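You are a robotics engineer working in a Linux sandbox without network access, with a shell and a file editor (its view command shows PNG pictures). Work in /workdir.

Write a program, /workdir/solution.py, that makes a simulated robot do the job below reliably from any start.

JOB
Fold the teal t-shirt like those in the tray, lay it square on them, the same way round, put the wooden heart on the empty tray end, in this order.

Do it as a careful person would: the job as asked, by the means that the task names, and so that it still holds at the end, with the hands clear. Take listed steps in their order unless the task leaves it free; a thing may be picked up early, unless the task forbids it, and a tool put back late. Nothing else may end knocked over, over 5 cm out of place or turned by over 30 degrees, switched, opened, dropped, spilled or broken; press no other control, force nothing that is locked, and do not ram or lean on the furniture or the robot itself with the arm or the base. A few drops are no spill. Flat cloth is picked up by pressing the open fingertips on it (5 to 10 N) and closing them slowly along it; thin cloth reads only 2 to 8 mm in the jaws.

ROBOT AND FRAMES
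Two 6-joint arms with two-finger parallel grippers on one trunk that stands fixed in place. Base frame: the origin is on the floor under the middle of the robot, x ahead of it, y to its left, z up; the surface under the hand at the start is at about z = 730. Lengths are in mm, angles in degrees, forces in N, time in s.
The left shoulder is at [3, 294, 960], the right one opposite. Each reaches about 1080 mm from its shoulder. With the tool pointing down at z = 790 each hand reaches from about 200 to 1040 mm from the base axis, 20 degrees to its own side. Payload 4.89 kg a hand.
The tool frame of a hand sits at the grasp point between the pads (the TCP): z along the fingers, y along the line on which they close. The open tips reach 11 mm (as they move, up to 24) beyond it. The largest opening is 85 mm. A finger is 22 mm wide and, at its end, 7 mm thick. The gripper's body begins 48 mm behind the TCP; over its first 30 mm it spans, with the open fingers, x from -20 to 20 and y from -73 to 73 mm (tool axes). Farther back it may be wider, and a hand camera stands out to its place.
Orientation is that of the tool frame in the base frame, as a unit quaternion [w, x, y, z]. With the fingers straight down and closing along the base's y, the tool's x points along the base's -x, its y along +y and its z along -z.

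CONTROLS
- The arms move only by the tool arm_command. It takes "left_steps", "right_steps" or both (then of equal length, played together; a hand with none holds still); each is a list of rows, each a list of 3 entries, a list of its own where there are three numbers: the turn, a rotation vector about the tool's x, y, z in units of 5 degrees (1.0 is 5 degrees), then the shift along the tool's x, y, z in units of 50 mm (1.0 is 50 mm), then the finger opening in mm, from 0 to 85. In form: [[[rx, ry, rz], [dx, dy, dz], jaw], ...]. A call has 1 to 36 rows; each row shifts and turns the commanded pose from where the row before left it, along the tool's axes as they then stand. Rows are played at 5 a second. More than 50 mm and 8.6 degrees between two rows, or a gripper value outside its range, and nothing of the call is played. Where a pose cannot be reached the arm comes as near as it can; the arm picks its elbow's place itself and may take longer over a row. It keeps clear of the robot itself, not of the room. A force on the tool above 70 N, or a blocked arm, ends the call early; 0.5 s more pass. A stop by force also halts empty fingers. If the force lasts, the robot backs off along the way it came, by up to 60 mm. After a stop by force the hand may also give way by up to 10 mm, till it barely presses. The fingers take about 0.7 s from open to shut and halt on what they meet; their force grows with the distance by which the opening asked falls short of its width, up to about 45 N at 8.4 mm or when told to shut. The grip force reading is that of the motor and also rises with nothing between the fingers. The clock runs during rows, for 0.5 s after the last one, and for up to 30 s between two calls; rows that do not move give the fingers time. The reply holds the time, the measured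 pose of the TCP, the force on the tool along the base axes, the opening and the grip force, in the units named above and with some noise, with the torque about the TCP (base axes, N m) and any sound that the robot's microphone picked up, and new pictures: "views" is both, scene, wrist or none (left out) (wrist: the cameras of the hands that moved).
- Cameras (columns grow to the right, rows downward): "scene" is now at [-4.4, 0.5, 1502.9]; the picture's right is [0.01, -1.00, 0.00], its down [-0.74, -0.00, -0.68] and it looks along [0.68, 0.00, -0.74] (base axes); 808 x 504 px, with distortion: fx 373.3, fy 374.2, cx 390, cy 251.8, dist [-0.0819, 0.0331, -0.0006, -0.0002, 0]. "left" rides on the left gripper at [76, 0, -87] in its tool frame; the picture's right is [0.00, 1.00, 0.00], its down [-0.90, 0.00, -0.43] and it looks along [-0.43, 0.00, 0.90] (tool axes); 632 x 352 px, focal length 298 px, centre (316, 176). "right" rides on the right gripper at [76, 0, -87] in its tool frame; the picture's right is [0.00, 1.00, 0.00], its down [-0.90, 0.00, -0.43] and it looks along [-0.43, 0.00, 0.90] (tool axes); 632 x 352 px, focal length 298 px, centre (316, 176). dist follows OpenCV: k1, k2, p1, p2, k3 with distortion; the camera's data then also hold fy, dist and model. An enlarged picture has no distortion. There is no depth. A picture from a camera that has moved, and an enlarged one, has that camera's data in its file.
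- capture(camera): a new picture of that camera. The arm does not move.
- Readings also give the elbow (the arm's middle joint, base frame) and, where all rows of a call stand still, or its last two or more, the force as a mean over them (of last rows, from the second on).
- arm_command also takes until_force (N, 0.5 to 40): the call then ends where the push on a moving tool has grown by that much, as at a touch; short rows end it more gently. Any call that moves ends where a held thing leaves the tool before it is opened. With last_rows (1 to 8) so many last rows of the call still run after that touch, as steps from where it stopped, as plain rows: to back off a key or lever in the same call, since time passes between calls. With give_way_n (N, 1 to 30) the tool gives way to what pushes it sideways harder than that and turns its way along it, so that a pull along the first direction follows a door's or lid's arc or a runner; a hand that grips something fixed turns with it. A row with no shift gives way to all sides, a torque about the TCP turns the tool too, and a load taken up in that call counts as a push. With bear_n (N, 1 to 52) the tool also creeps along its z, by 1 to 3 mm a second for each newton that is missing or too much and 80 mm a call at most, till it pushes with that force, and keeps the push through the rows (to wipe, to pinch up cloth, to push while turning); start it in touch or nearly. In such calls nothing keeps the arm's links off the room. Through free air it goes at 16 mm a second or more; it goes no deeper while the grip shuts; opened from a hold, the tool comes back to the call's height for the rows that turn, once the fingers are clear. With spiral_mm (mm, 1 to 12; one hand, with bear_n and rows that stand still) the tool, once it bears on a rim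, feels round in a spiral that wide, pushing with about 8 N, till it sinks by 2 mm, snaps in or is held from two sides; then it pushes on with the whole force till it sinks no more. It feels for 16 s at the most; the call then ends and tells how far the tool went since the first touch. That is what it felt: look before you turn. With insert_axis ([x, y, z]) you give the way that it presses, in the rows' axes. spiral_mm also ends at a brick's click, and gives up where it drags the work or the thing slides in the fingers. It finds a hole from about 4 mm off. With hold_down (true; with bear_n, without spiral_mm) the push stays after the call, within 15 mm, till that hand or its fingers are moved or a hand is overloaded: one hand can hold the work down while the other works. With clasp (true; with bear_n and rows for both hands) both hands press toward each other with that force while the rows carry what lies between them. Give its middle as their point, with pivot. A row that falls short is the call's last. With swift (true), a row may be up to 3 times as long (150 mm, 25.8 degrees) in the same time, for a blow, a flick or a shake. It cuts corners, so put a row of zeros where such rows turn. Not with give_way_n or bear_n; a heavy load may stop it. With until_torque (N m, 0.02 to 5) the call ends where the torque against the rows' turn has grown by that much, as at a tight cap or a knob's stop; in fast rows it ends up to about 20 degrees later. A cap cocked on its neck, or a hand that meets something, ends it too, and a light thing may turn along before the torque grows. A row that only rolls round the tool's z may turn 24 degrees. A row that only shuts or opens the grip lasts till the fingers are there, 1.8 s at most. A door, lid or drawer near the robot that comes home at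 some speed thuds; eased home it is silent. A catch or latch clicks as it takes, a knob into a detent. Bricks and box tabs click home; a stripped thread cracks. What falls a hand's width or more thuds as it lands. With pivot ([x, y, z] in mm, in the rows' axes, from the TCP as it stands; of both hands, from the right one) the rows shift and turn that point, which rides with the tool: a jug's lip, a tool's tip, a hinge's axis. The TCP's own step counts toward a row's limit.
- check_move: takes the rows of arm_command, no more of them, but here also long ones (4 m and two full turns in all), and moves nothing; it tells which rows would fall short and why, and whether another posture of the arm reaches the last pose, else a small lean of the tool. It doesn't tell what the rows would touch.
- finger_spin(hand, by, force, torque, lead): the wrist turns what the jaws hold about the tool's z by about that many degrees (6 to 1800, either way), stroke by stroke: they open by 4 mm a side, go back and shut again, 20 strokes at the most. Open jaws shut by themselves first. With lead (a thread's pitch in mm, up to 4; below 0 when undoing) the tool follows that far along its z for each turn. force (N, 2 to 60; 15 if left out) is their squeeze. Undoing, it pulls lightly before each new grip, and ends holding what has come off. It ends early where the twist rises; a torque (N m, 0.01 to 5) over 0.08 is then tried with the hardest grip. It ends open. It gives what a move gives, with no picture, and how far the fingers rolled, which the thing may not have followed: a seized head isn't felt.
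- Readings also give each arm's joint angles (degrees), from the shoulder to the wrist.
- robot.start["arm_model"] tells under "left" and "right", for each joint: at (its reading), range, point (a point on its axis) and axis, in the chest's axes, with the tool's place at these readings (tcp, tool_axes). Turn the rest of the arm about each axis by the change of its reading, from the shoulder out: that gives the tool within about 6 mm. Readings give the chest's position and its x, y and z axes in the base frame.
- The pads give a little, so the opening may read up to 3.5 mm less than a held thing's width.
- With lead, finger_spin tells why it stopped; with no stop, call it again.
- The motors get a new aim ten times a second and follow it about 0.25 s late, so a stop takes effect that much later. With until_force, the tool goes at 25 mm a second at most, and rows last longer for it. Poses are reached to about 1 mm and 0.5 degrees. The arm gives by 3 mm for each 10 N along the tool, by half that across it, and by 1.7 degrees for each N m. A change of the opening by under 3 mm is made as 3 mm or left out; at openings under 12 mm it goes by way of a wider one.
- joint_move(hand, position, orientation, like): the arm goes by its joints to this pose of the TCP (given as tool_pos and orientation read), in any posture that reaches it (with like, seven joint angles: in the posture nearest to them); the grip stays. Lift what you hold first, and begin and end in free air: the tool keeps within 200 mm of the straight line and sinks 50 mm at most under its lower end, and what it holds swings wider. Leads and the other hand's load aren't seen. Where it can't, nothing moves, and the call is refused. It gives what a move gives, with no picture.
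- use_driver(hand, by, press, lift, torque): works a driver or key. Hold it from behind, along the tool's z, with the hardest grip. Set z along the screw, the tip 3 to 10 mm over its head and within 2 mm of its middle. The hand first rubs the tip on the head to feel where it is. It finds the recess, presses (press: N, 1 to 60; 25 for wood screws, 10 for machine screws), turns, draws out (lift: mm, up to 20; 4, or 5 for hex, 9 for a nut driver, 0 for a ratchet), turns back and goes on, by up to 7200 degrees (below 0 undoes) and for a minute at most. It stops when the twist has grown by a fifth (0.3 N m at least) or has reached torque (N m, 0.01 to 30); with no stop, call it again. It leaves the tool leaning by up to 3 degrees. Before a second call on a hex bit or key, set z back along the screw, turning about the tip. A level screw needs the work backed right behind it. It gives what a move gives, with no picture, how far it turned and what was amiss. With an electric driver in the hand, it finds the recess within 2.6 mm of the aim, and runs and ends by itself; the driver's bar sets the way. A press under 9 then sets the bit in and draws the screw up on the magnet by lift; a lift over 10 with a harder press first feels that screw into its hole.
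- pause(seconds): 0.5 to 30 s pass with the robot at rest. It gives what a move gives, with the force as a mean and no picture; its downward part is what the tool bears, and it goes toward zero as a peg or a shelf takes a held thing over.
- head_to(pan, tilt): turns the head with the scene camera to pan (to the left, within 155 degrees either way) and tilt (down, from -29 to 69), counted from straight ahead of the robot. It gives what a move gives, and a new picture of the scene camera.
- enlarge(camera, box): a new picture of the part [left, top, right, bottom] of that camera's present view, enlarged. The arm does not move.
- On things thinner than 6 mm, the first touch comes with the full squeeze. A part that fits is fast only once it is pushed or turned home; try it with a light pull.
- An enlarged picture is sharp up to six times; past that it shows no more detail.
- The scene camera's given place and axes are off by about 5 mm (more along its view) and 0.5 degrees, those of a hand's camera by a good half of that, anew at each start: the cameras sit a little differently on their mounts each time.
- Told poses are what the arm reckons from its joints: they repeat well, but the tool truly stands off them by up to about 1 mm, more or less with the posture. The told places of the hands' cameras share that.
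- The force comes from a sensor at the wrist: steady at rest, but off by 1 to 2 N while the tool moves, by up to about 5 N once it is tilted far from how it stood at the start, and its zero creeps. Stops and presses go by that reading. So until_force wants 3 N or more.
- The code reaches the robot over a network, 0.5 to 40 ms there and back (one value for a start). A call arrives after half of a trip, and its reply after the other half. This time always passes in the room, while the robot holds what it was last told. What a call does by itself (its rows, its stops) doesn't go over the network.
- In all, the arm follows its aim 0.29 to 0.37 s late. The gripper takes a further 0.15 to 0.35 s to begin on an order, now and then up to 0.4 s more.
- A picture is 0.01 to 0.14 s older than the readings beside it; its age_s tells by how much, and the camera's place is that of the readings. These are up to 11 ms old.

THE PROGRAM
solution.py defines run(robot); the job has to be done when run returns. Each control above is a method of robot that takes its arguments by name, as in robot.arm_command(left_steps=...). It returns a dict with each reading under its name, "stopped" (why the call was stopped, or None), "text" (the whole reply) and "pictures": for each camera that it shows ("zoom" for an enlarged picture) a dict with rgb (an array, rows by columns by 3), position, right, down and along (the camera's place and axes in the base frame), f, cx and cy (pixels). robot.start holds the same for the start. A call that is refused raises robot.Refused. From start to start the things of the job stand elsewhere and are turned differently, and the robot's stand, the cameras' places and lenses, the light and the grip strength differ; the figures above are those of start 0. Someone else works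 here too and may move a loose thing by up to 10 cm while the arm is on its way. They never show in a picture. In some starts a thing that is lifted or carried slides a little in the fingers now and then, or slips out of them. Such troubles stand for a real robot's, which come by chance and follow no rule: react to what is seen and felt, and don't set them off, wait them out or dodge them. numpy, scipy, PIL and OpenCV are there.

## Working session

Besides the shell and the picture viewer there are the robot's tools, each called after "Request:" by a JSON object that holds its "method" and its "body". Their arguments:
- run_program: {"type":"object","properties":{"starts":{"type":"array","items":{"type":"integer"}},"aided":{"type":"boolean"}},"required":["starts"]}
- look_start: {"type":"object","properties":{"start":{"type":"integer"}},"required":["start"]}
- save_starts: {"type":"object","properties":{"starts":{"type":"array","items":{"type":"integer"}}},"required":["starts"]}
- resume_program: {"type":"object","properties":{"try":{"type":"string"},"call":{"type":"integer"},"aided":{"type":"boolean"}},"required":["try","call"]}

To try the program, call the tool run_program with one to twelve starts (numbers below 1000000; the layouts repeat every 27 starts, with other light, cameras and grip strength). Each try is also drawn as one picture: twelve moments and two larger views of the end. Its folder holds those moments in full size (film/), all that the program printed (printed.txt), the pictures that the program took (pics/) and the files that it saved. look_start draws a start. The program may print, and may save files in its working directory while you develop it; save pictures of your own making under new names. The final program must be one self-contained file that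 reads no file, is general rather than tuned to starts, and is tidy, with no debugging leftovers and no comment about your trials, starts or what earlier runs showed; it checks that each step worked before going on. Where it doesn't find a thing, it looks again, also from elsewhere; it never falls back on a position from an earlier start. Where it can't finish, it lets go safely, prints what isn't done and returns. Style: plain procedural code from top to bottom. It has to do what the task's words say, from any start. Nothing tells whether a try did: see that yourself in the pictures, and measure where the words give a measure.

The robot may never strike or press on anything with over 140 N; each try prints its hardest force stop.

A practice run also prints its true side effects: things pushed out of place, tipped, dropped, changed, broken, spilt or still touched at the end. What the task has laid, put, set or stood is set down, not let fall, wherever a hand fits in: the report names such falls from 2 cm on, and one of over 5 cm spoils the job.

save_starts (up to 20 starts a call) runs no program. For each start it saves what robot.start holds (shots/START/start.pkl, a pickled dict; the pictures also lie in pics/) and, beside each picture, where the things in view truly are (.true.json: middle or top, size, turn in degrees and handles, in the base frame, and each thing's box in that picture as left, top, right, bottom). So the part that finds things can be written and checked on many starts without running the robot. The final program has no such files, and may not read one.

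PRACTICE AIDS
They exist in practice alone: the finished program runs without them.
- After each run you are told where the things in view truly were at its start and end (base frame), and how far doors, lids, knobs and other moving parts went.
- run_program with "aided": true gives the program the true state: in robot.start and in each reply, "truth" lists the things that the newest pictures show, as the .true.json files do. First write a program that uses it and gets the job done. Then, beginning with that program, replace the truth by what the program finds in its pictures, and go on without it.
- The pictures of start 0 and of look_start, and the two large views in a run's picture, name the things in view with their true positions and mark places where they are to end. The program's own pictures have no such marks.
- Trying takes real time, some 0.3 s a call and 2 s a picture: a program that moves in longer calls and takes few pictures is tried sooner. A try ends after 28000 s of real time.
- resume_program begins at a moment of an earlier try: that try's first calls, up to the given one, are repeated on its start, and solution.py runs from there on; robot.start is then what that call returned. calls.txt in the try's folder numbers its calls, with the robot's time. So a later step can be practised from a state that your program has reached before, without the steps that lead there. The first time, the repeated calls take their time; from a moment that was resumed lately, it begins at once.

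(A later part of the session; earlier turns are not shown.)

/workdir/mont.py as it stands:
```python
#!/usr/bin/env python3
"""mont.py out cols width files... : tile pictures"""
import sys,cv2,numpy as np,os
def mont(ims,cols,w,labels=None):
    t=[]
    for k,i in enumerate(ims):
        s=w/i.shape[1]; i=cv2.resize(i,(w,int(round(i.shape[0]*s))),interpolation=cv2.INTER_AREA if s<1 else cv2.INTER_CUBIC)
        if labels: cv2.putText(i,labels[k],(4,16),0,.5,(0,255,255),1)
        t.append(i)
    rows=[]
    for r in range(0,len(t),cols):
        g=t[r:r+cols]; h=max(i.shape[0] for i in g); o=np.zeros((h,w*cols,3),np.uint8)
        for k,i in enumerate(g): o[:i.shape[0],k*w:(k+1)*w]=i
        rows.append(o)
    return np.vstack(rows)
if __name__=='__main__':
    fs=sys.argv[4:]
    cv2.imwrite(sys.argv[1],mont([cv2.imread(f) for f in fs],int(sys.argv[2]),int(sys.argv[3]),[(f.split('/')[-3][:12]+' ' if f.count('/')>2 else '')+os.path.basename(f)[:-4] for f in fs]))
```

```bash
cd /workdir && sed -n 420,830p solution.py
```

```text
    bright = np.ma.array(view["logs"].mean(2), mask=~view["seen"])
    top, left = to_cells(vec(min(shirt[0], pile[0] - 240), pile[1] - 200)).astype(int)
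    right = int(to_cells(shirt)[1])
    near = top + first_step(bright[top:, left:right])
    return to_table([near, right + first_step(bright[near - 260:near - 20, right:].T)])


def pile_in(view):
    """The pile's middle, the direction of its collar, its length and its width, or None."""
    found = purple_in(view)
    if found is None or found[1].sum() * CELL ** 2 < 3000:
        return None
    return rectangle(found[0], points_of(found[0]).mean(0) - points_of(found[1]).mean(0))


def tray_in(view, guess):
    """The middle and long axis of the tray's rim, a bright line with a shadow round it, near a guess of them."""
    bright = view["logs"].mean(2).astype(np.float32)
    ridge = cv2.GaussianBlur(bright, (0, 0), 1.0) - cv2.GaussianBlur(bright, (0, 0), 2.5)
    cloth = cleaned((view["green"] > 0.1) | (view["blue"] - view["green"] > 0.4))
    bare = cv2.erode((view["seen"] & ~cloth).astype(np.uint8), np.ones((9, 9), np.uint8))
    ridge = np.clip(ridge, -0.08, 0.08) * bare
    corners = (TRAY_SIZE - 5) / 2 * np.array([[1, 1], [-1, 1], [-1, -1], [1, -1], [1, 1]])
    rim = np.vstack([np.linspace(a, b, 50) for a, b in zip(corners, corners[1:])])
    rings = rim, rim * (1 + 14 / TRAY_SIZE)
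    places = guess[0] + np.moveaxis(np.mgrid[-30:31:2, -30:31:2], 0, -1).reshape(-1, 2)
    best = None
    for angle in np.arange(-7, 7.1, 0.5):
        axis = heading(bearing(guess[1]) + angle)
        line, shadow = (sample(ridge, places[:, None] + ring @ np.stack([axis, across(axis)])) for ring in rings)
        scores = (line - 0.6 * shadow).mean(1)
        if best is None or scores.max() > best[0]:
            best = scores.max(), places[scores.argmax()], axis
    return best[1:]


def tray_under(pile):
    """Roughly where the tray is, given the pile at one end of it."""
    return pile[0] - 0.1 * TRAY_SIZE[0] * pile[1], pile[1]


def offset_seen(picture, area, place, height):
    """How far the cloth round a place lies from where `area` has it, by a hand camera, and the share that differs."""
    view = from_above(picture, height, FREE_ROWS)
    found = teal_in(view, height < PILE_HEIGHT)
    if found is None:
        return vec(0, 0), 1.0
    half, search = 32, 18
    r, c = np.clip(to_cells(place).round().astype(int), half + search, np.array(MAP_SHAPE) - half - search - 1)
    window = np.s_[r - half:r + half + 1, c - half:c + half + 1]
    seen = cv2.erode(view["seen"].astype(np.uint8), np.ones((5, 5), np.uint8))[window].astype(np.float32)
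    wide = area[r - half - search:r + half + search + 1, c - half - search:c + half + search + 1].astype(np.float32)
    cloth = found[0][window] * seen
    differs = (cv2.matchTemplate(wide, seen - 2 * cloth, cv2.TM_CCORR) + cloth.sum()) / max(seen.sum(), 1)
    shifts = CELL * (np.moveaxis(np.indices(differs.shape), 0, -1) - search)
    best = np.unravel_index((differs + 3e-5 * (shifts ** 2).sum(2)).argmin(), differs.shape)
    return shifts[best], differs[best]


# ---------------------------------------------------------------- the shirt's shape

# Half of the flat shirt's outline as (u, v): u across from its middle, v down from the collar's points.
HALF_OUTLINE = np.array([(0, 15), (28, 12), (50, 0), (66, 14), (100, 25), (140, 42), (185, 66), (247, 108),
                         (198, 184), (157, 180), (157, 437), (0, 437)], float)
SHIRT_LENGTH = 437.0
SHIRT_AREA = 145000.0
BITE = 28.0


def on_shirt(frame, uv):
    """The places on the table of pattern points, for a shirt whose frame is (origin, direction of the collar)."""
    origin, axis = frame
    return origin + np.asarray(uv, float) @ np.stack([across(axis), -axis])


def in_pattern(frame, xy):
    origin, axis = frame
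    return (xy - origin) @ np.stack([across(axis), -axis], 1)


def outline_band(part):
    """Pattern points 10 mm inside and outside a part of the outline, and how deep in the cloth each should lie."""
    points, depths = [], []
    for a, b in zip(HALF_OUTLINE, HALF_OUTLINE[1:]):
        line = np.linspace(a, b, int(np.linalg.norm(b - a) / (5 if b[1] < 20 else 10)) + 3)[1:-1]
        line = line[part(*line.T)]
        for depth, mirror in itertools.product((10, -10), (1, -1)):
            points += list((line + depth * across(unit(b - a))) * vec(mirror, 1))
            depths += [depth] * len(line)
    return np.array(points), np.array(depths)


def match(area, part, anchor):
    """The frame in which a part of the pattern's outline, with the point (0, anchor) on it, fits the area's best."""
    depth, (band, wanted) = depth_map(area), outline_band(part)
    band = band - vec(0, anchor)

    def best_of(places, angles):
        depths = (sample(depth, places[:, None] + on_shirt((0, heading(a)), band)) for a in angles)
        costs = np.array([np.minimum(np.abs(found - wanted), 20).mean(1) for found in depths])
        turn, place = np.unravel_index(costs.argmin(), costs.shape)
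        return places[place], angles[turn], costs.min()

    place, angle, _ = best_of(to_table(contour_of(area)[::3, 0, ::-1]), np.arange(0, 360, 4))
    nearby = np.moveaxis(np.mgrid[-10:11:2, -10:11:2], 0, -1).reshape(-1, 2)
    place, angle, cost = best_of(place + nearby, angle + np.arange(-4, 4.1, 0.5))
    return (place + anchor * heading(angle), heading(angle)), cost


def covered(area, frame, us, vs):
    """The share of a patch of the pattern that lies on an area."""
    return sample(area, on_shirt(frame, list(itertools.product(np.linspace(*us, 12), np.linspace(*vs, 12))))).mean()


# ---------------------------------------------------------------- looking round

def search(robot, finder, height, name):
    """What a finder sees in the head camera's picture, with that picture; the head turns until it is found."""
    pan, tilt = reading["head pan, tilt"]
    for turn, nod in ((0, 0), (0, -8), (25, 0), (-25, 0), (0, 10), (45, 0), (-45, 0)):
        if turn or nod:
            picture = note(robot.head_to(pan=pan + turn, tilt=min(tilt + nod, 68)))["pictures"]["scene"]
        else:
            picture = robot.capture(camera="scene")["pictures"]["scene"]
        found = finder(from_above(picture, height))
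        if found is not None:
            return found, picture
    raise Trouble(f"the {name} is nowhere to be seen")


def see_shirt(robot, height):
    """The teal shirt's area and print, from an enlarged picture of the head camera."""
    found, picture = search(robot, teal_in, height, "teal shirt")
    points = points_of(found[0])
    frame = [[x, y, TABLE + height] for x, y in itertools.product(*zip(points.min(0) - 50, points.max(0) + 50))]
    corners = project(picture, frame)
    box = np.clip([corners.min(0), corners.max(0)], 0, vec(*picture["rgb"].shape[1::-1]) - 1).astype(int).ravel()
    return teal_in(from_above(robot.enlarge(camera="scene", box=box.tolist())["pictures"]["zoom"], height)) or found


def on_table(margin):
    """The map's cells that lie on the table by that margin."""
    xy = to_table(np.moveaxis(np.indices(MAP_SHAPE), 0, -1))
    return (xy > vec(bench["near"], bench["right"]) + margin).all(2)


def off_tray(points, margin):
    return (np.abs(in_pattern(bench["tray"], points)) > TRAY_SIZE[::-1] / 2 + margin).any(1)


def see_heart(robot):
    return points_of(search(robot, lambda view: heart_in(view, on_table(0)), 12, "wooden heart")[0]).mean(0)


def tray_breadth(axis):
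    """How far the tray reaches along y from its middle."""
    return (TRAY_SIZE / 2) @ np.abs(axis[::-1])


def survey(robot):
    """Find the table's edges and the tray, and choose where the shirt is to lie for folding."""
    park(robot)
    note(robot.head_to(pan=reading["head pan, tilt"][0], tilt=52))
    shirt = points_of(search(robot, teal_in, 30, "teal shirt")[0][0]).mean(0)
    note(robot.head_to(pan=bearing(vec(650, shirt[1] + 350)), tilt=52))
    pile, picture = search(robot, pile_in, PILE_HEIGHT, "pile of shirts")
    bench["near"], bench["right"] = table_edges(from_above(picture, 0), shirt, pile[0])
    middle, axis = bench["tray"] = tray_in(from_above(picture, RIM_HEIGHT), tray_under(pile))
    bench["left"] = middle[1] - tray_breadth(axis)
    y = max(min(-40, bench["left"] - 290), bench["right"] + 275)
    bench["middle"] = vec(max(bench["near"] + 35, 355) + SHIRT_LENGTH / 2, y)
    bench["collar"] = heading(189 if y > 40 else 174)
    bench["open"] = vec(max(bench["near"] + 70, 420), np.clip(0, bench["right"] + 340, bench["left"] - 340))
    note(robot.head_to(pan=bearing(vec(800, y + 60)), tilt=50))


# ---------------------------------------------------------------- handling cloth

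LIFTED = 6  # the poses of a lay's track up to where the cloth hangs free


def look_closely(robot, poses, area, thickness):
    """Hover over poses on the cloth; return how far the hand cameras see it from where `area` has it."""
    travel(robot, {hand: raised(p, 130) for hand, p in poses.items()})
    offsets = {}
    for hand, p in poses.items():
        picture = robot.capture(camera=hand)["pictures"][hand]
        offsets[hand], differs = offset_seen(picture, area, p[:2], p[2] - TABLE + thickness)
        if differs > 0.2:
            raise Trouble("the shirt is no longer where it was seen")
    return offsets


def pinch(robot, paths, area, out=(0, 0), opening=40, thickness=None):
    """Pinch cloth at the paths' first poses, corrected by the hand cameras, and return the corrections.

    At an edge that faces along `out`, the inner finger stays put and the outer one sweeps the edge up to it.
    Where no thickness is given, the hands feel for the cloth.
    """
    sweep = np.asarray(out) * (opening / 2 - 2)
    jaws.update({hand: opening for hand in paths})
    aims = {hand: shifted(path[0], sweep) for hand, path in paths.items()}
    offsets = look_closely(robot, aims, area, thickness or 10)
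    starts = {hand: raised(shifted(p, offsets[hand]), 0.2 * np.linalg.norm(p[4:])) for hand, p in aims.items()}
    if thickness is None:
        go(robot, {hand: [raised(p, 75)] for hand, p in starts.items()})
        go(robot, {hand: [raised(p, 5)] for hand, p in starts.items()}, step=6, until_force=6)
    else:
        go(robot, {hand: [raised(p, thickness + 30), raised(p, thickness + 2)] for hand, p in starts.items()})
    rows, steps = 4 if thickness is None or thickness < 6 else 8, {}
    for hand, p in starts.items():
        follow = tool_axes(p).T @ vec(*-sweep, 0) / rows / 50
        steps[hand + "_steps"] = [[[0, 0, 0], (follow * (k > 1)).tolist(), opening * max(0, 1 - k / rows)]
                                  for k in range(rows + 2)]
        jaws[hand] = 0
    note(robot.arm_command(**steps, bear_n=8, views="none"))
    check_hold(paths)
    return offsets


def check_hold(hands):
    for hand in hands:
        if not holds(hand):
            raise Trouble(f"the {hand} hand has no hold of the shirt")


def carry(robot, paths, part, step=45):
    """Take held cloth along a part of the paths, and check that it is still held."""
    go(robot, {hand: path[part] for hand, path in paths.items()}, step=step)
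    check_hold(paths)


def let_go(robot):
    """Lower whatever cloth is held onto the free part of the table, open the jaws and park."""
    holding = {hand: pose_of(hand) for hand in SIDE if jaws[hand] == 0 and holds(hand)}
    if holding and max(p[2] for p in holding.values()) > TABLE + 45:
        idle = [hand for hand in SIDE if hand not in holding]
        if idle:
            release(robot, idle)
        by = bench["middle"] - np.mean([p[:2] for p in holding.values()], 0)
        go(robot, {hand: [pose(p[:2] + by, height, p[3], p[4:] * share) for height, share in
                          ((max(p[2] - TABLE, 200), 1), (40, 0.5))] for hand, p in holding.items()})
    release(robot, list(SIDE), 40)


def lay_tracks(grips, out, ends, way, hang, lead, floors=(0, 0)):
    """Tracks of two grips on an edge that faces along `out`: peel the cloth up, then lay it out along `way`.

    The cloth hangs down by `hang`, and its free end touches down `lead` before the grips' `ends`.
    The floors are the heights from which it is taken and on which it is laid.
    """
    line, final = grips[0] - grips[1], ends[0] - ends[1]
    yaw, turn, top = bearing(out) - 90, wrap(bearing(final) - bearing(line)), max(floors) + hang + 45
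    halfway = (np.mean(grips, 0) - 0.55 * hang * out + np.mean(ends, 0) - lead * way) / 2
    half_turned = np.linalg.norm(line) * heading(bearing(line) + turn / 2)
    tracks = []
    for grip, end, side in zip(grips, ends, (0.5, -0.5)):
        track = [pose(grip - back * hang * out, floors[0] + up * hang, yaw)
                 for back, up in ((0, 0), (0.1, 0.4), (0.4, 0.85))]
        track.append(pose(grip - 0.55 * hang * out, top, yaw))
        track.append(pose(halfway + side * half_turned, top, yaw + turn / 2))
        track.append(pose(end - lead * way, top, yaw + turn, 5 * way))
        track += [pose(end - back * lead * way, floors[1] + 18 + up * (hang - 18), yaw + turn, tilt * way)
                  for back, up, tilt in ((1, 1, 10), (0.72, 0.8, 18), (0.35, 0.48, 28), (0.1, 0.2, 36), (0, 0, 38))]
        tracks.append(track)
    return tracks


def plan_lay(grips, out, middle, way, hang, lead):
    """A score and paths that lay the shirt out by two grips, the left hand's first, unless the hands would cross."""
    if abs(wrap(bearing(grips[0] - grips[1]) - 90)) > 115:
        return -np.inf, None
    half = across(way) * np.sign(across(way)[1]) * np.linalg.norm(grips[0] - grips[1]) / 2
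    return plan_for_two(*lay_tracks(grips, out, [middle + half, middle - half], way, hang, lead))


def stretch_and_lay(robot, paths, most):
    """Lift the held edge, pull it taut between the hands and lay the shirt out behind it."""
    carry(robot, paths, np.s_[1:LIFTED])
    poses = {hand: pose_of(hand) for hand in SIDE}
    line = unit((poses["left"] - poses["right"])[:2])
    go(robot, {hand: [shifted(p, SIDE[hand] * line * most / 2)] for hand, p in poses.items()}, step=5, until_force=3.5)
    wider = (pose_of("left") - pose_of("right") - paths["left"][LIFTED - 1] + paths["right"][LIFTED - 1])[:2] @ line - 8
    taut = {hand: [shifted(p, SIDE[hand] * line * wider / 2) for p in path] for hand, path in paths.items()}
    carry(robot, taut, np.s_[LIFTED:])
    release(robot, list(SIDE), inward=20)


# ---------------------------------------------------------------- spreading the shirt out

LAST_TRY = 1800.0  # the time, in s, after which the shirt is not spread out again


def tip_of(area, way):
    """The pose for pinching the tip of the cloth that lies farthest along `way`, or its middle if it is on the tray."""
    points = points_of(area & on_table(15))
    if not len(points):
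        raise Trouble("the shirt is off the table")
    free = points[off_tray(points, 65)]
    if len(free) < 200:
        return pose(points.mean(0), PILE_HEIGHT, 0)
    tip = free[(free @ way).argmax()]
    tip = free[(free @ way > tip @ way - 3) & (np.linalg.norm(free - tip, axis=1) < 30)].mean(0)
    out = unit(tip - points[np.linalg.norm(points - tip, axis=1) < 45].mean(0))
    return pose(tip - 20 * out, 0, bearing(out))


def unravel(robot, area, way, keeper):
    """Let the shirt hang from one tip after another, until two far corners are in the hands, and lay it out.

    The first tip is the one farthest along `way`; it is the corner that the hand `keeper` holds in the end.
    """
    x, y = bench["open"] + vec(70, 0)
    grip = tip_of(area, way)
    hands = [keeper if SIDE[keeper] * grip[1] > -160 else OTHER[keeper], OTHER[keeper], keeper]
    for hand, following, hang in zip(hands, hands[1:], (420, 520)):
        places = ((-190, hang + 15), (hang - 270, 40), (hang - 210, 20))
        track = [grip, raised(grip, 150)] + [pose((x, y + SIDE[hand] * aside), up, grip[3]) for aside, up in places]
        paths = {hand: plan_for_one(hand, track)}
        pinch(robot, paths, area)
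        if jaws[OTHER[hand]] == 0:
            release(robot, [OTHER[hand]], 40)
        carry(robot, paths, np.s_[1:])
        if following == hand:
            release(robot, [hand], 40)
        area, _ = see_shirt(robot, 8)
        grip = tip_of(area, vec(0, -SIDE[hand]))
    pinch(robot, {keeper: plan_for_one(keeper, [grip, pose((x, y + SIDE[keeper] * 260), 200, grip[3])])}, area)
    poses = [pose_of(hand) for hand in SIDE]
    half = np.linalg.norm((poses[0] - poses[1])[:2]) / 2 - 5
    ends = [bench["open"] + vec(0, side * half) for side in (1, -1)]
    tracks = lay_tracks([p[:2] for p in poses], vec(-1, 0), ends, vec(-1, 0), 330, 320)
    paths = {hand: [within_reach(hand, vec(*q[:3], p[3], *q[4:])) for q in track]
             for hand, p, track in zip(SIDE, poses, tracks)}
    stretch_and_lay(robot, paths, 220)


def edge_near(area, place, out):
    """The point of the area's outline on the line through `place` along `out`, if there is one close by."""
    line = place + np.arange(-45, 46, 1.0)[:, None] * out
    inside = sample(area, line)
    return line[np.flatnonzero(inside)[-1]] if inside.any() and not inside[-1] else None


def shoulder_grips(area, frame):
    edges = [edge_near(area, on_shirt(frame, (side * 115, 31)), frame[1]) for side in (1, -1)]
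    return None if any(edge is None for edge in edges) else [edge - BITE * frame[1] for edge in edges]


def hem_grips(area, frame):
    grips = []
    for side in (1, -1):
        seam = edge_near(area, on_shirt(frame, (side * 157, SHIRT_LENGTH - 30)), side * across(frame[1]))
        hem = None if seam is None else edge_near(area, seam - side * 20 * across(frame[1]) - 30 * frame[1], -frame[1])
        if hem is None:
            return None
        grips.append(hem + BITE * frame[1])
    return grips


def edges_to_hold(area, last):
    """The shirt's recognisable edges, the most promising first, as (name, grips, out, length below the grips)."""
    by_shoulders, shoulder_misfit = match(area, lambda u, v: v < 100, 15)
    by_hem, hem_misfit = match(area, lambda u, v: v > 300, SHIRT_LENGTH)
    allowed = 6.7 if by_shoulders[1] @ by_hem[1] > 0.94 else 4.9
    edges = []
    if shoulder_misfit < allowed + 0.5 and covered(area, by_shoulders, (-100, 100), (40, 220)) > 0.8:
        edges.append((shoulder_misfit - 2, "shoulders", shoulder_grips(area, by_shoulders), by_shoulders[1], 380))
    if hem_misfit < allowed - 0.4 and covered(area, by_hem, (-130, 130), (200, 420)) > 0.85:
        edges.append((hem_misfit, "hem", hem_grips(area, by_hem), -by_hem[1], 410))
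    return [edge[1:] for edge in sorted(edges, key=lambda edge: edge[0] + 2 * (edge[1] in last)) if edge[2] is not None]


def plan_final_lay(edge, face_up):
    """A score and paths that lay the shirt face down at the place for folding."""
    name, grips, out, hang = edge
    way = bench["collar"] * (1 if name == "shoulders" else -1)
    grips = sorted(grips, key=lambda grip: -(grip @ across(out)) * np.sign(way[0]) * (-1 if face_up else 1))
    return plan_lay(grips, out, bench["middle"] + way * (hang - SHIRT_LENGTH / 2), way, hang, hang + 45)


def plan_corner_lay(area, edges):
    """Paths that take two neighbouring corners of the shirt and lay it out toward the robot, or None.

    The `edges` are those by which it cannot be laid face down; taking a side between them turns it.
    """
    tips = []
    for angle in (135, 100, 45, 0, -45, -100, -135):
        tip = tip_of(area, heading(angle))[:2]
        if all(np.linalg.norm(tip - other) > 30 for other in tips):
            tips.append(tip)
    middle = vec(bench["open"][0], np.clip(0, bench["right"] + 290, bench["left"] - 305))
    points, plans = points_of(area), []
    for pair in itertools.combinations(tips, 2):
        out = across(unit(pair[1] - pair[0]))
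        cut_off = ((points - pair[0]) @ out > 30).mean()
        bluntness = sample(area, [tip + 55 * heading(angle) for tip in pair for angle in range(0, 360, 10)]).mean()
        parallel = max((abs(out @ edge[2]) for edge in edges), default=0)
        if cut_off < 0.15 and np.linalg.norm(pair[1] - pair[0]) > 190:
            for grips in (pair, pair[::-1]):
                score, paths = plan_lay(grips, out, middle, vec(-1, 0), 400, 400)
                if score > 32:
                    plans.append((0.3 * score - 40 * bluntness - 60 * cut_off - 25 * parallel, paths))
    return max(plans, key=lambda plan: plan[0])[1] if plans else None


def lies_ready(area):
    """The shirt's frame if its body lies flat at the place for folding, else None."""
    frame, misfit = match(area, lambda u, v: (u < 140) | (v > 230), 15)
    patches = [((side * 130, side * 160), (80, 160)) for side in (1, -1)] + [((-45, 45), (25, 50))]
    patches += [((side * 90, side * 138), (380, 418)) for side in (1, -1)]
```

```bash
cd /workdir && sed -n 830,1221p solution.py
```

```text
    patches += [((side * 90, side * 138), (380, 418)) for side in (1, -1)]
    flat = misfit < 4.8 and min(covered(area, frame, *patch) for patch in patches) > 0.85
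    astray = np.linalg.norm(on_shirt(frame, (0, SHIRT_LENGTH / 2)) - bench["middle"])
    return frame if flat and astray < 70 and frame[1] @ bench["collar"] > 0.95 else None


def spread_out(robot):
    """Lay the shirt out again and again until it lies flat and face down; return its frame."""
    lays, misses = [], 0
    while reading["time"] < LAST_TRY:
        area, white = see_shirt(robot, 5)
        share = area.sum() * CELL ** 2 / SHIRT_AREA
        faces_up = [True] if white.sum() * CELL ** 2 > 900 else [False] if share > 0.72 else [True, False]
        frame = lies_ready(area) if faces_up == [False] and share > 0.8 else None
        if frame is not None:
            return frame
        edges = edges_to_hold(area, lays[-1:]) if share > 0.5 and len(lays) < 8 else []
        plans = ((edge, *plan_final_lay(edge, face_up)) for edge in edges for face_up in faces_up)
        edge, _, paths = next((plan for plan in plans if plan[1] > 30), (None, None, None))
        if edge is None and share > 0.35 and len(lays) < 8 and (share > 0.7 or lays[-2:] != ["corners"] * 2):
            paths = plan_corner_lay(area, edges if share > 0.72 else [])
        try:
            if edge is not None:
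                lays.append(edge[0])
                pinch(robot, paths, area, edge[2], thickness=4)
                stretch_and_lay(robot, paths, 90)
            elif paths is not None:
                lays.append("corners")
                pinch(robot, paths, area)
                stretch_and_lay(robot, paths, 260)
            else:
                lays.clear()
                angle, keeper = (180, "left") if share < 0.28 else (0, "right")
                unravel(robot, area, heading(angle + 90 * (misses // 2)), keeper)
            misses = 0
        except Trouble as trouble:
            print("Spreading out again:", trouble)
            misses += 1
            let_go(robot)
    raise Trouble("the shirt would not lie flat")


# ---------------------------------------------------------------- folding

def fold_track(grip, out, radius, tilt, end_height):
    """The track of a grip on an edge that faces along `out`, over a fold line that is `radius` further in."""
    return [pose(grip - out * radius * (1 - np.cos(np.pi * k)), 0.85 * radius * np.sin(np.pi * k) + end_height * k,
                 bearing(out) - 90, -out * tilt * min(1, 1.3 * k)) for k in np.linspace(0, 1, 7)]


def plan_either_way(tracks):
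    """Both hands' paths along two tracks, whichever hand takes which."""
    score, paths = max((plan_for_two(*order) for order in (tracks, tracks[::-1])), key=lambda plan: plan[0])
    if score < -10:
        raise Trouble("the shirt lies where the hands cannot both take it")
    return paths


def repeat(robot, step, times):
    """Do a step until it works, and return what it returns."""
    for attempt in range(times):
        try:
            return step(robot)
        except (Trouble, robot.Refused) as trouble:
            if attempt == times - 1:
                raise
            print("Trying again:", trouble)
            let_go(robot)


def fold_over(robot, paths, first, last):
    """Take the pinched edge along the paths, whose two ends are corrected by `first` and `last`, and let it go."""
    shifts = {hand: np.linspace(first[hand], last[hand], len(paths[hand])) for hand in paths}
    carry(robot, {hand: list(map(shifted, paths[hand], shifts[hand])) for hand in paths}, np.s_[1:], step=30)
    release(robot, list(SIDE))


def pinch_side(robot, frame, side):
    """Pinch a side by its sleeve and its hem, to fold it in; the hem goes in a little further."""
    area, _ = see_shirt(robot, 4)
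    out = side * across(frame[1])
    uv = in_pattern(frame, points_of(area)) * vec(side, 1)
    tip = uv[uv[:, 1] < 220, 0].max()
    sleeve = np.clip(uv[(uv[:, 0] > tip - 35) & (uv[:, 1] < 220), 1].mean(), 100, 140)
    hem = uv[(uv[:, 0] > 100) & (uv[:, 0] < 135), 1].max(initial=0) - 22
    opposite = -uv[np.abs(uv[:, 1] - hem + 20) < 10, 0].min(initial=0)
    sleeve_line = np.interp(tip, (200, 230), (94, 89))
    hem_line = 82 if opposite > 120 else np.clip(165 - opposite, 72, 88)
    tracks = []
    for v, line, end_height in ((sleeve, sleeve_line, 22), (hem, hem_line, 18)):
        u = uv[np.abs(uv[:, 1] - v) < 5, 0].max(initial=0) - BITE
        if u < line + 15 or hem < 380:
            raise Trouble("a side of the shirt is out of shape")
        tracks.append(fold_track(on_shirt(frame, (side * u, v)), out, u - line, 40, end_height))
    paths = plan_either_way(tracks)
    offsets = pinch(robot, paths, area, out, thickness=4)
    return paths, offsets, offsets


def neat_rectangle(area, along, lengths, name):
    """The rectangle of a folded shirt, after checking its size and that nothing sticks out."""
    middle, axis, length, width = rectangle(area, along)
    beyond = (np.abs(in_pattern((middle, axis), points_of(area))) - vec(width, length) / 2).max()
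    if not (lengths[0] < length < lengths[1] and 152 < width < 205 and beyond < 22):
        raise Trouble(f"the {name} is not neat")
    return middle, axis, length, width


def pinch_hem(robot, collar):
    """Pinch the hem through all its layers, to bring it up to just below the collar."""
    area, _ = see_shirt(robot, 9)
    frame = neat_rectangle(area, collar, (395, 460), "shirt with its sides folded in")[:2]
    uv = in_pattern(frame, points_of(area))
    top, bottom = np.percentile(uv[:, 1], [0.3, 99])
    chest, hem = (np.percentile(uv[np.abs(uv[:, 1] - v) < 20, 0], [1, 99]) for v in (top + 70, bottom - 30))
    tracks = []
    for u in hem.mean() + vec(1, -1) * max(55, np.ptp(hem) / 2 - 24):
        v = uv[np.abs(uv[:, 0] - u) < 10, 1].max() - BITE
        track = fold_track(on_shirt(frame, (u, v)), -frame[1], (v - top - 68) / 2, 35, 30)
        tracks.append(list(map(shifted, track, np.linspace(0, (chest - hem).mean() * across(frame[1]), len(track)))))
    paths = plan_either_way(tracks)
    over_collar = {hand: pose(path[-1][:2] + 25 * frame[1], 0, path[-1][3], path[0][4:])
                   for hand, path in paths.items()}
    at_collar = np.mean(list(look_closely(robot, over_collar, area, 9).values()), 0)
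    return paths, pinch(robot, paths, area, opening=46, thickness=9), dict.fromkeys(SIDE, at_collar)


def fold(robot):
    """Spread the shirt out and fold it; return the direction of its collar."""
    frame = spread_out(robot)
    for side in (1, -1):
        fold_over(robot, *repeat(robot, lambda robot: pinch_side(robot, frame, side), 3))
    fold_over(robot, *repeat(robot, lambda robot: pinch_hem(robot, frame[1]), 3))
    return frame[1]


# ---------------------------------------------------------------- the tray and the pile

def view_from_left_hand(robot, place, height):
    """A map of the surroundings of a place, from the left hand's camera high above its near side."""
    jaws["left"] = 85
    hover = pose(place - vec(60, 0), 420, 0)
    while arm_shape("left", hover)[0] > LONGEST_REACH:
        hover = shifted(hover, 10 * unit(SHOULDER["left"][:2] - hover[:2]))
    travel(robot, {"left": hover})
    return from_above(robot.capture(camera="left")["pictures"]["left"], height)


def slide_tray(robot, tray, goal):
    """Slide the tray by its rim from where it stands to the goal, both as (middle, long axis)."""
    start, end = (pose(middle - 95 * axis - TRAY_SIZE[1] / 2 * across(axis), 7, bearing(axis))
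                  for middle, axis in (tray, goal))
    nudged = start + (end - start) * min(1, 15 / np.linalg.norm((end - start)[:2]))
    jaws["left"] = 40
    travel(robot, {"left": raised(start, 120)})
    go(robot, {"left": [raised(start, 22)]})
    try:
        if go(robot, {"left": [start]}, step=6, until_force=6)["stopped"]:
            raise Trouble("a finger came down on the tray's rim")
        set_jaws(robot, ["left"], 0)
        if not holds("left"):
            raise Trouble("the tray's rim is not in the jaws")
        if go(robot, {"left": [nudged]}, step=5, until_force=15)["stopped"]:
            raise Trouble("the tray does not slide")
        go(robot, {"left": [end]}, step=16)
    finally:
        set_jaws(robot, ["left"], 30)
        go(robot, {"left": [raised(pose_of("left"), 110)]})


def move_tray(robot, guess, goal):
    """Slide the tray from about where it is guessed to stand until it is seen at the goal."""
    for attempt in range(6):
        tray = guess = bench["tray"] = tray_in(view_from_left_hand(robot, guess[0] - vec(65, 0), RIM_HEIGHT), guess)
        bench.setdefault("tray home", tray)
        apart, turned = np.linalg.norm(tray[0] - goal[0]), abs(wrap(bearing(tray[1]) - bearing(goal[1])))
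        if apart < 12 + 3 * attempt and turned < 5 + attempt:
            return
        try:
            slide_tray(robot, tray, goal)
            guess = bench["tray"] = goal
        except Trouble as trouble:
            print("Taking the tray again:", trouble)
    raise Trouble("the tray could not be slid")


def fetch_tray(robot, area):
    """Slide the tray up to the folded shirt, where both hands reach over the pile."""
    axis = heading(-4)
    goal = vec(max(bench["near"] + 200, 530), points_of(area)[:, 1].max() + 22 + tray_breadth(axis)), axis
    pile, picture = search(robot, pile_in, PILE_HEIGHT, "pile of shirts")
    move_tray(robot, tray_in(from_above(picture, RIM_HEIGHT), tray_under(pile)), goal)


def return_tray(robot):
    if "tray home" in bench:
        move_tray(robot, bench["tray"], bench["tray home"])
        del bench["tray home"]
        park(robot, ["left"])


def lay_on_pile(robot, area, along, floor, pile):
    """Take the folded shirt, which lies at the height `floor`, by its fold and lay it face up on the pile.

    Its ends first hang down beyond the pile, so that drawing them up onto it pulls both halves straight.
    """
    middle, axis, length, _ = rectangle(area, along)
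    uv = in_pattern((middle, axis), points_of(area))
    left, right = np.percentile(uv[np.abs(uv[:, 1] - length / 2 + 30) < 15, 0], [1, 99])
    half, hang = max(55, (right - left) / 2 - 27), length - 34
    sides = (1, -1) if axis @ pile[1] > 0 else (-1, 1)
    grips = [on_shirt((middle, axis), ((left + right) / 2 + side * half, hang - length / 2)) for side in sides]
    ends = [on_shirt(pile[:2], (side * half, min(length, 230) / 2 - 22)) for side in (1, -1)]
    for beyond, dip in itertools.product((50, 25, 0), (0,) if floor else (7, 0)):
        tracks = lay_tracks(grips, -axis, ends, -pile[1], hang + 10, hang + beyond, (floor, PILE_HEIGHT))
        score, paths = plan_for_two(*([leaned(track[0], -dip * axis)] + track[1:] for track in tracks))
        if score > 0:
            break
    else:
        raise Trouble("the hands cannot both reach over the pile")
    offset = np.mean(list(pinch(robot, paths, area, -axis, opening=50, thickness=14).values()), 0)
    carry(robot, {hand: [shifted(p, offset) for p in path] for hand, path in paths.items()}, np.s_[1:4], step=30)
    carry(robot, paths, np.s_[4:LIFTED], step=30)
    carry(robot, paths, np.s_[LIFTED:], step=20)
    release(robot, list(SIDE), 30)


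def misfit_on(pile, area):
    """How far the folded shirt is from lying neatly on the pile, on a scale where 25 is the limit.

    The pile's shirts measure a little more than their tops show, so falling short of them counts extra.
    """
    middle, axis, length, width = rectangle(area, pile[1])
    size, pile_size = vec(width, length), vec(pile[3], pile[2])
    corners = np.array(list(itertools.product((0.5, -0.5), repeat=2)))
    apart = in_pattern(pile[:2], on_shirt((middle, axis), corners * size)) - corners * pile_size
    sticking_out = (np.abs(in_pattern((middle, axis), points_of(area))) - size / 2).max(0)
    return max(np.abs(apart).max(), *(size - pile_size), *(pile_size + 12 - size), *(sticking_out * (1.7, 1.2)))


def see_on_pile(robot):
    """The teal shirt's area on the pile, after checking that it lies face up."""
    found = teal_in(view_from_left_hand(robot, bench["tray"][0], PILE_HEIGHT + 20), False)
    park(robot, ["left"])
    if found is None or found[1].sum() * CELL ** 2 < 3000:
        raise Trouble("the shirt does not lie face up on the pile")
    return found[0]


def pick_up_folded(robot, collar, pile):
    area, _ = see_shirt(robot, 15)
    lay_on_pile(robot, area, neat_rectangle(area, collar, (195, 255), "folded shirt")[1], 0, pile)


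def stack(robot, collar):
    """Fetch the tray and lay the folded shirt on the pile; laying it a second time squares it and widens it."""
    area, _ = see_shirt(robot, 15)
    neat_rectangle(area, collar, (195, 255), "folded shirt")
    fetch_tray(robot, area)
    pile = pile_in(view_from_left_hand(robot, bench["tray"][0], PILE_HEIGHT))
    if pile is None:
        raise Trouble("the pile is not seen on the tray")
    park(robot, ["left"])
    repeat(robot, lambda robot: pick_up_folded(robot, collar, pile), 3)
    area = see_on_pile(robot)
    if 21 < misfit_on(pile, area) < 70 and rectangle(area, pile[1])[3] < pile[3] + 15:
        lay_on_pile(robot, area, pile[1], PILE_HEIGHT, pile)
        area = see_on_pile(robot)
    if misfit_on(pile, area) > 22:
        raise Trouble("the shirt does not lie neatly on the pile")


# ---------------------------------------------------------------- the wooden heart

def hover_over_heart(robot, hand, place):
    """Bring the hand over the heart, and return the heart's points as that hand's camera sees them."""
    jaws[hand] = 66
    for _ in range(5):
        travel(robot, {hand: pose(place, 170, bearing(place - SHOULDER[hand][:2]))})
        heart = heart_in(from_above(robot.capture(camera=hand)["pictures"][hand], 14), on_table(-20))
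        if heart is None:
            park(robot, [hand])
            place = see_heart(robot)
        elif np.linalg.norm(points_of(heart).mean(0) - place) > 40:
            place = points_of(heart).mean(0)
        else:
            return points_of(heart)
    raise Trouble("the heart is not where it was seen")


def grip_on_heart(points, azimuth):
    """The place and yaw for taking the heart across its narrow way, with the fingers clear of the rim and the pile."""
    def cost(yaw):
        fingers = points.mean(0) + np.array([s * u * heading(yaw + 90) + v * heading(yaw)
                                             for s, u, v in itertools.product((1, -1), (30, 37, 44), (-12, 0, 12))])
        uv = in_pattern(bench["tray"], fingers)
        outside = (np.abs(uv) - TRAY_SIZE[::-1] / 2).max(1)
        blocked = (np.abs(outside) < 8) | ((outside < 0) & (uv[:, 1] < 90))
        return np.ptp(points @ heading(yaw + 90)) + 5 * blocked.sum() + 0.2 * max(0, abs(yaw - azimuth) - 45)

    yaw = min(azimuth + np.arange(-90, 91, 3), key=cost)
    spread = (points - points.mean(0)) @ heading(yaw + 90)
    return points.mean(0) + heading(yaw + 90) * (spread.max() + spread.min()) / 2, yaw


def move_heart(robot, place, goal, floor, axis=None):
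    """Pick the heart up, carry it low and set it down at the goal; `axis` is that of a tray to be entered."""
    hand = min(SIDE, key=lambda hand: max(np.linalg.norm(xy - SHOULDER[hand][:2]) for xy in (place, goal)))
    points = hover_over_heart(robot, hand, place)
    place, yaw = grip_on_heart(points, bearing(points.mean(0) - SHOULDER[hand][:2]))
    final, via = bearing(goal - SHOULDER[hand][:2]), []
    if axis is not None:
        final = bearing(axis) + np.clip(final - bearing(axis), -30, 30)
        aside = (place - goal) @ across(axis)
        via = [goal + np.clip(aside, -230, 230) * across(axis)]
    path = [pose(place, up, yaw) for up in (1, 26)] + [pose(xy, 26, final) for xy in via + [goal]]
    path.append(pose(goal, floor - 6, final))
    lean = max(np.linalg.norm(within_reach(hand, p, True)[4:]) for p in path)
    path = [raised(leaned(p, -lean * heading(p[3])), 0.2 * lean) for p in path]
    go(robot, {hand: [raised(path[0], 75)]})
    try:
        if go(robot, {hand: path[:1]}, step=6, until_force=6)["stopped"]:
            raise Trouble("a finger came down on something beside the heart")
        width = set_jaws(robot, [hand], 0)[hand + "_gripper_width"]
        if not 25 < width < 55:
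            raise Trouble("the heart is not in the jaws")
        go(robot, {hand: path[1:-1]}, step=25)
        if abs(reading[hand + "_gripper_width"] - width) > 12:
            raise Trouble("the heart has slipped out")
        go(robot, {hand: path[-1:]}, step=4, until_force=4)
        if reading[hand + "_gripper_width"] < 20:
            raise Trouble("the heart has slipped out")
    finally:
        set_jaws(robot, [hand], min(85, max(58, reading[hand + "_gripper_width"])))
        go(robot, {hand: [raised(pose_of(hand), 110)]})
        park(robot, [hand])


def clear_heart_away(robot):
    """Set the heart aside if it lies where the shirt is to be spread."""
    place = see_heart(robot)
    aside = vec(max(bench["middle"][0] + 290, 900), bench["right"] + 60)
    if place[0] < aside[0] + 60 and place[1] > bench["middle"][1] - 330 and np.linalg.norm(place - aside) > 50:
        move_heart(robot, place, aside, 0)


def heart_on_tray(robot):
    """Whether the left hand's camera sees the heart well inside the tray's empty end."""
    heart = heart_in(view_from_left_hand(robot, on_shirt(bench["tray"], (0, EMPTY_END)), 14), on_table(0))
    park(robot, ["left"])
    if heart is None:
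        return False
    return (np.abs(in_pattern(bench["tray"], points_of(heart)).mean(0) - vec(0, EMPTY_END)) < (70, 30)).all()


def place_heart(robot):
    move_heart(robot, see_heart(robot), on_shirt(bench["tray"], (0, EMPTY_END)), 4, bench["tray"][1])
    if not heart_on_tray(robot):
        raise Trouble("the heart is not on the tray's empty end")


# ---------------------------------------------------------------- the job

def fold_and_stack(robot):
    return_tray(robot)
    stack(robot, fold(robot))


def run(robot):
    bench.clear()
    note(robot.start)
    jaws.update(left=85, right=85)
    to_do = ["fold the shirt and lay it on the pile", "put the heart on the tray's empty end", "slide the tray back"]
    try:
        repeat(robot, survey, 2)
        repeat(robot, clear_heart_away, 5)
        repeat(robot, fold_and_stack, 5)
        to_do.pop(0)
        repeat(robot, place_heart, 7)
        to_do.pop(0)
        repeat(robot, return_tray, 2)
        if not heart_on_tray(robot):
            to_do = ["put the heart back on the tray's empty end"]
            repeat(robot, place_heart, 5)
        print("Done.")
    except (Trouble, robot.Refused) as trouble:
        print(f"Stopped: {trouble}. Not done: {'; '.join(to_do)}.")
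        for step in (let_go, return_tray, park):
            try:
                step(robot)
            except (Trouble, robot.Refused) as trouble:
                print("While clearing up:", trouble)
```

```bash
cd /workdir && cat ends.py && python3 ends.py 026 && ls runs | tail -15
```

```text
import sys,glob,json,re; sys.path.insert(0,'/workdir')
from dev import *
from mont import mont
for f in sorted(glob.glob('src/*.py')): exec(open(f).read())
ims=[]
for d in sorted(glob.glob('runs/%s_*'%sys.argv[1])):
    P=sorted(glob.glob(d+'/pics/*_left.png')); pics=[(p,lib.load(p)) for p in P]; pics=[(p,q) for p,q in pics if q['position'][2]>1200 and '000_' not in p]
    pile=None; last=None; prev=None
    for p,q in pics:
        pl=pile_in(from_above(q,PILE_HEIGHT))
        v=from_above(q,PILE_HEIGHT+20); t=teal_in(v,False)
        if pl is not None and pl[2]>190 and pl[3]>160: pile=pl; pos=q['position']; last=None; continue
        if pile is not None and t is not None and np.linalg.norm(q['position']-pos)<8: last=(p,v,t)
    if last is None: print(d,'none'); continue
    p,v,t=last; r=rectangle(t[0],pile[1]); m=misfit_on(pile,t[0])
    s='%s m%.0f %.0fx%.0f yaw%.0f'%(d[14:],m,r[2],r[3],wrap(bearing(r[1])-bearing(pile[1]))); print(s,'pile %.0fx%.0f'%pile[2:],'off',in_pattern(pile[:2],r[0][None])[0],p)
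    im=show(v,(),on_shirt(pile[:2],np.array([(1,1),(1,-1),(-1,1),(-1,-1)])*vec(pile[3],pile[2])/2),(*pile[0],170)).copy()
    im=cv2.resize(im,(300,300)); cv2.putText(im,s,(2,14),0,.5,(0,255,255),1); ims.append(im)
cv2.imwrite('tmp/m.png',mont(ims,6,300))
1000 m17 219x179 yaw3 pile 205x170 off [ 5. -5.] runs/026_start1000/pics/247_left.png
1002 m15 220x168 yaw1 pile 205x170 off [-2. -0.] runs/026_start1002/pics/189_left.png
1004 m15 212x179 yaw-2 pile 209x174 off [ -4. -10.] runs/026_start1004/pics/549_left.png
1007 m16 210x171 yaw4 pile 207x174 off [7. 8.] runs/026_start1007/pics/165_left.png
1008 m11 214x174 yaw2 pile 207x173 off [ 6. -1.] runs/026_start1008/pics/175_left.png
1009 m18 214x166 yaw2 pile 208x172 off [ 3. -2.] runs/026_start1009/pics/177_left.png
1012 m14 220x185 yaw0 pile 207x173 off [ 8. -6.] runs/026_start1012/pics/191_left.png
1017 m12 211x172 yaw0 pile 206x172 off [-2. -6.] runs/026_start1017/pics/263_left.png
1018 m15 218x173 yaw6 pile 205x173 off [ 3. -0.] runs/026_start1018/pics/199_left.png
1021 m9 211x175 yaw1 pile 207x172 off [-1. -1.] runs/026_start1021/pics/177_left.png
1024 m10 214x181 yaw2 pile 205x171 off [0. 0.] runs/026_start1024/pics/206_left.png
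1025 m16 215x168 yaw-1 pile 207x172 off [-5.  5.] runs/026_start1025/pics/389_left.png
025_start128
025_start129
025_start131
026_start1000
026_start1002
026_start1004
026_start1007
026_start1008
026_start1009
026_start1012
026_start1017
026_start1018
026_start1021
026_start1024
026_start1025
```

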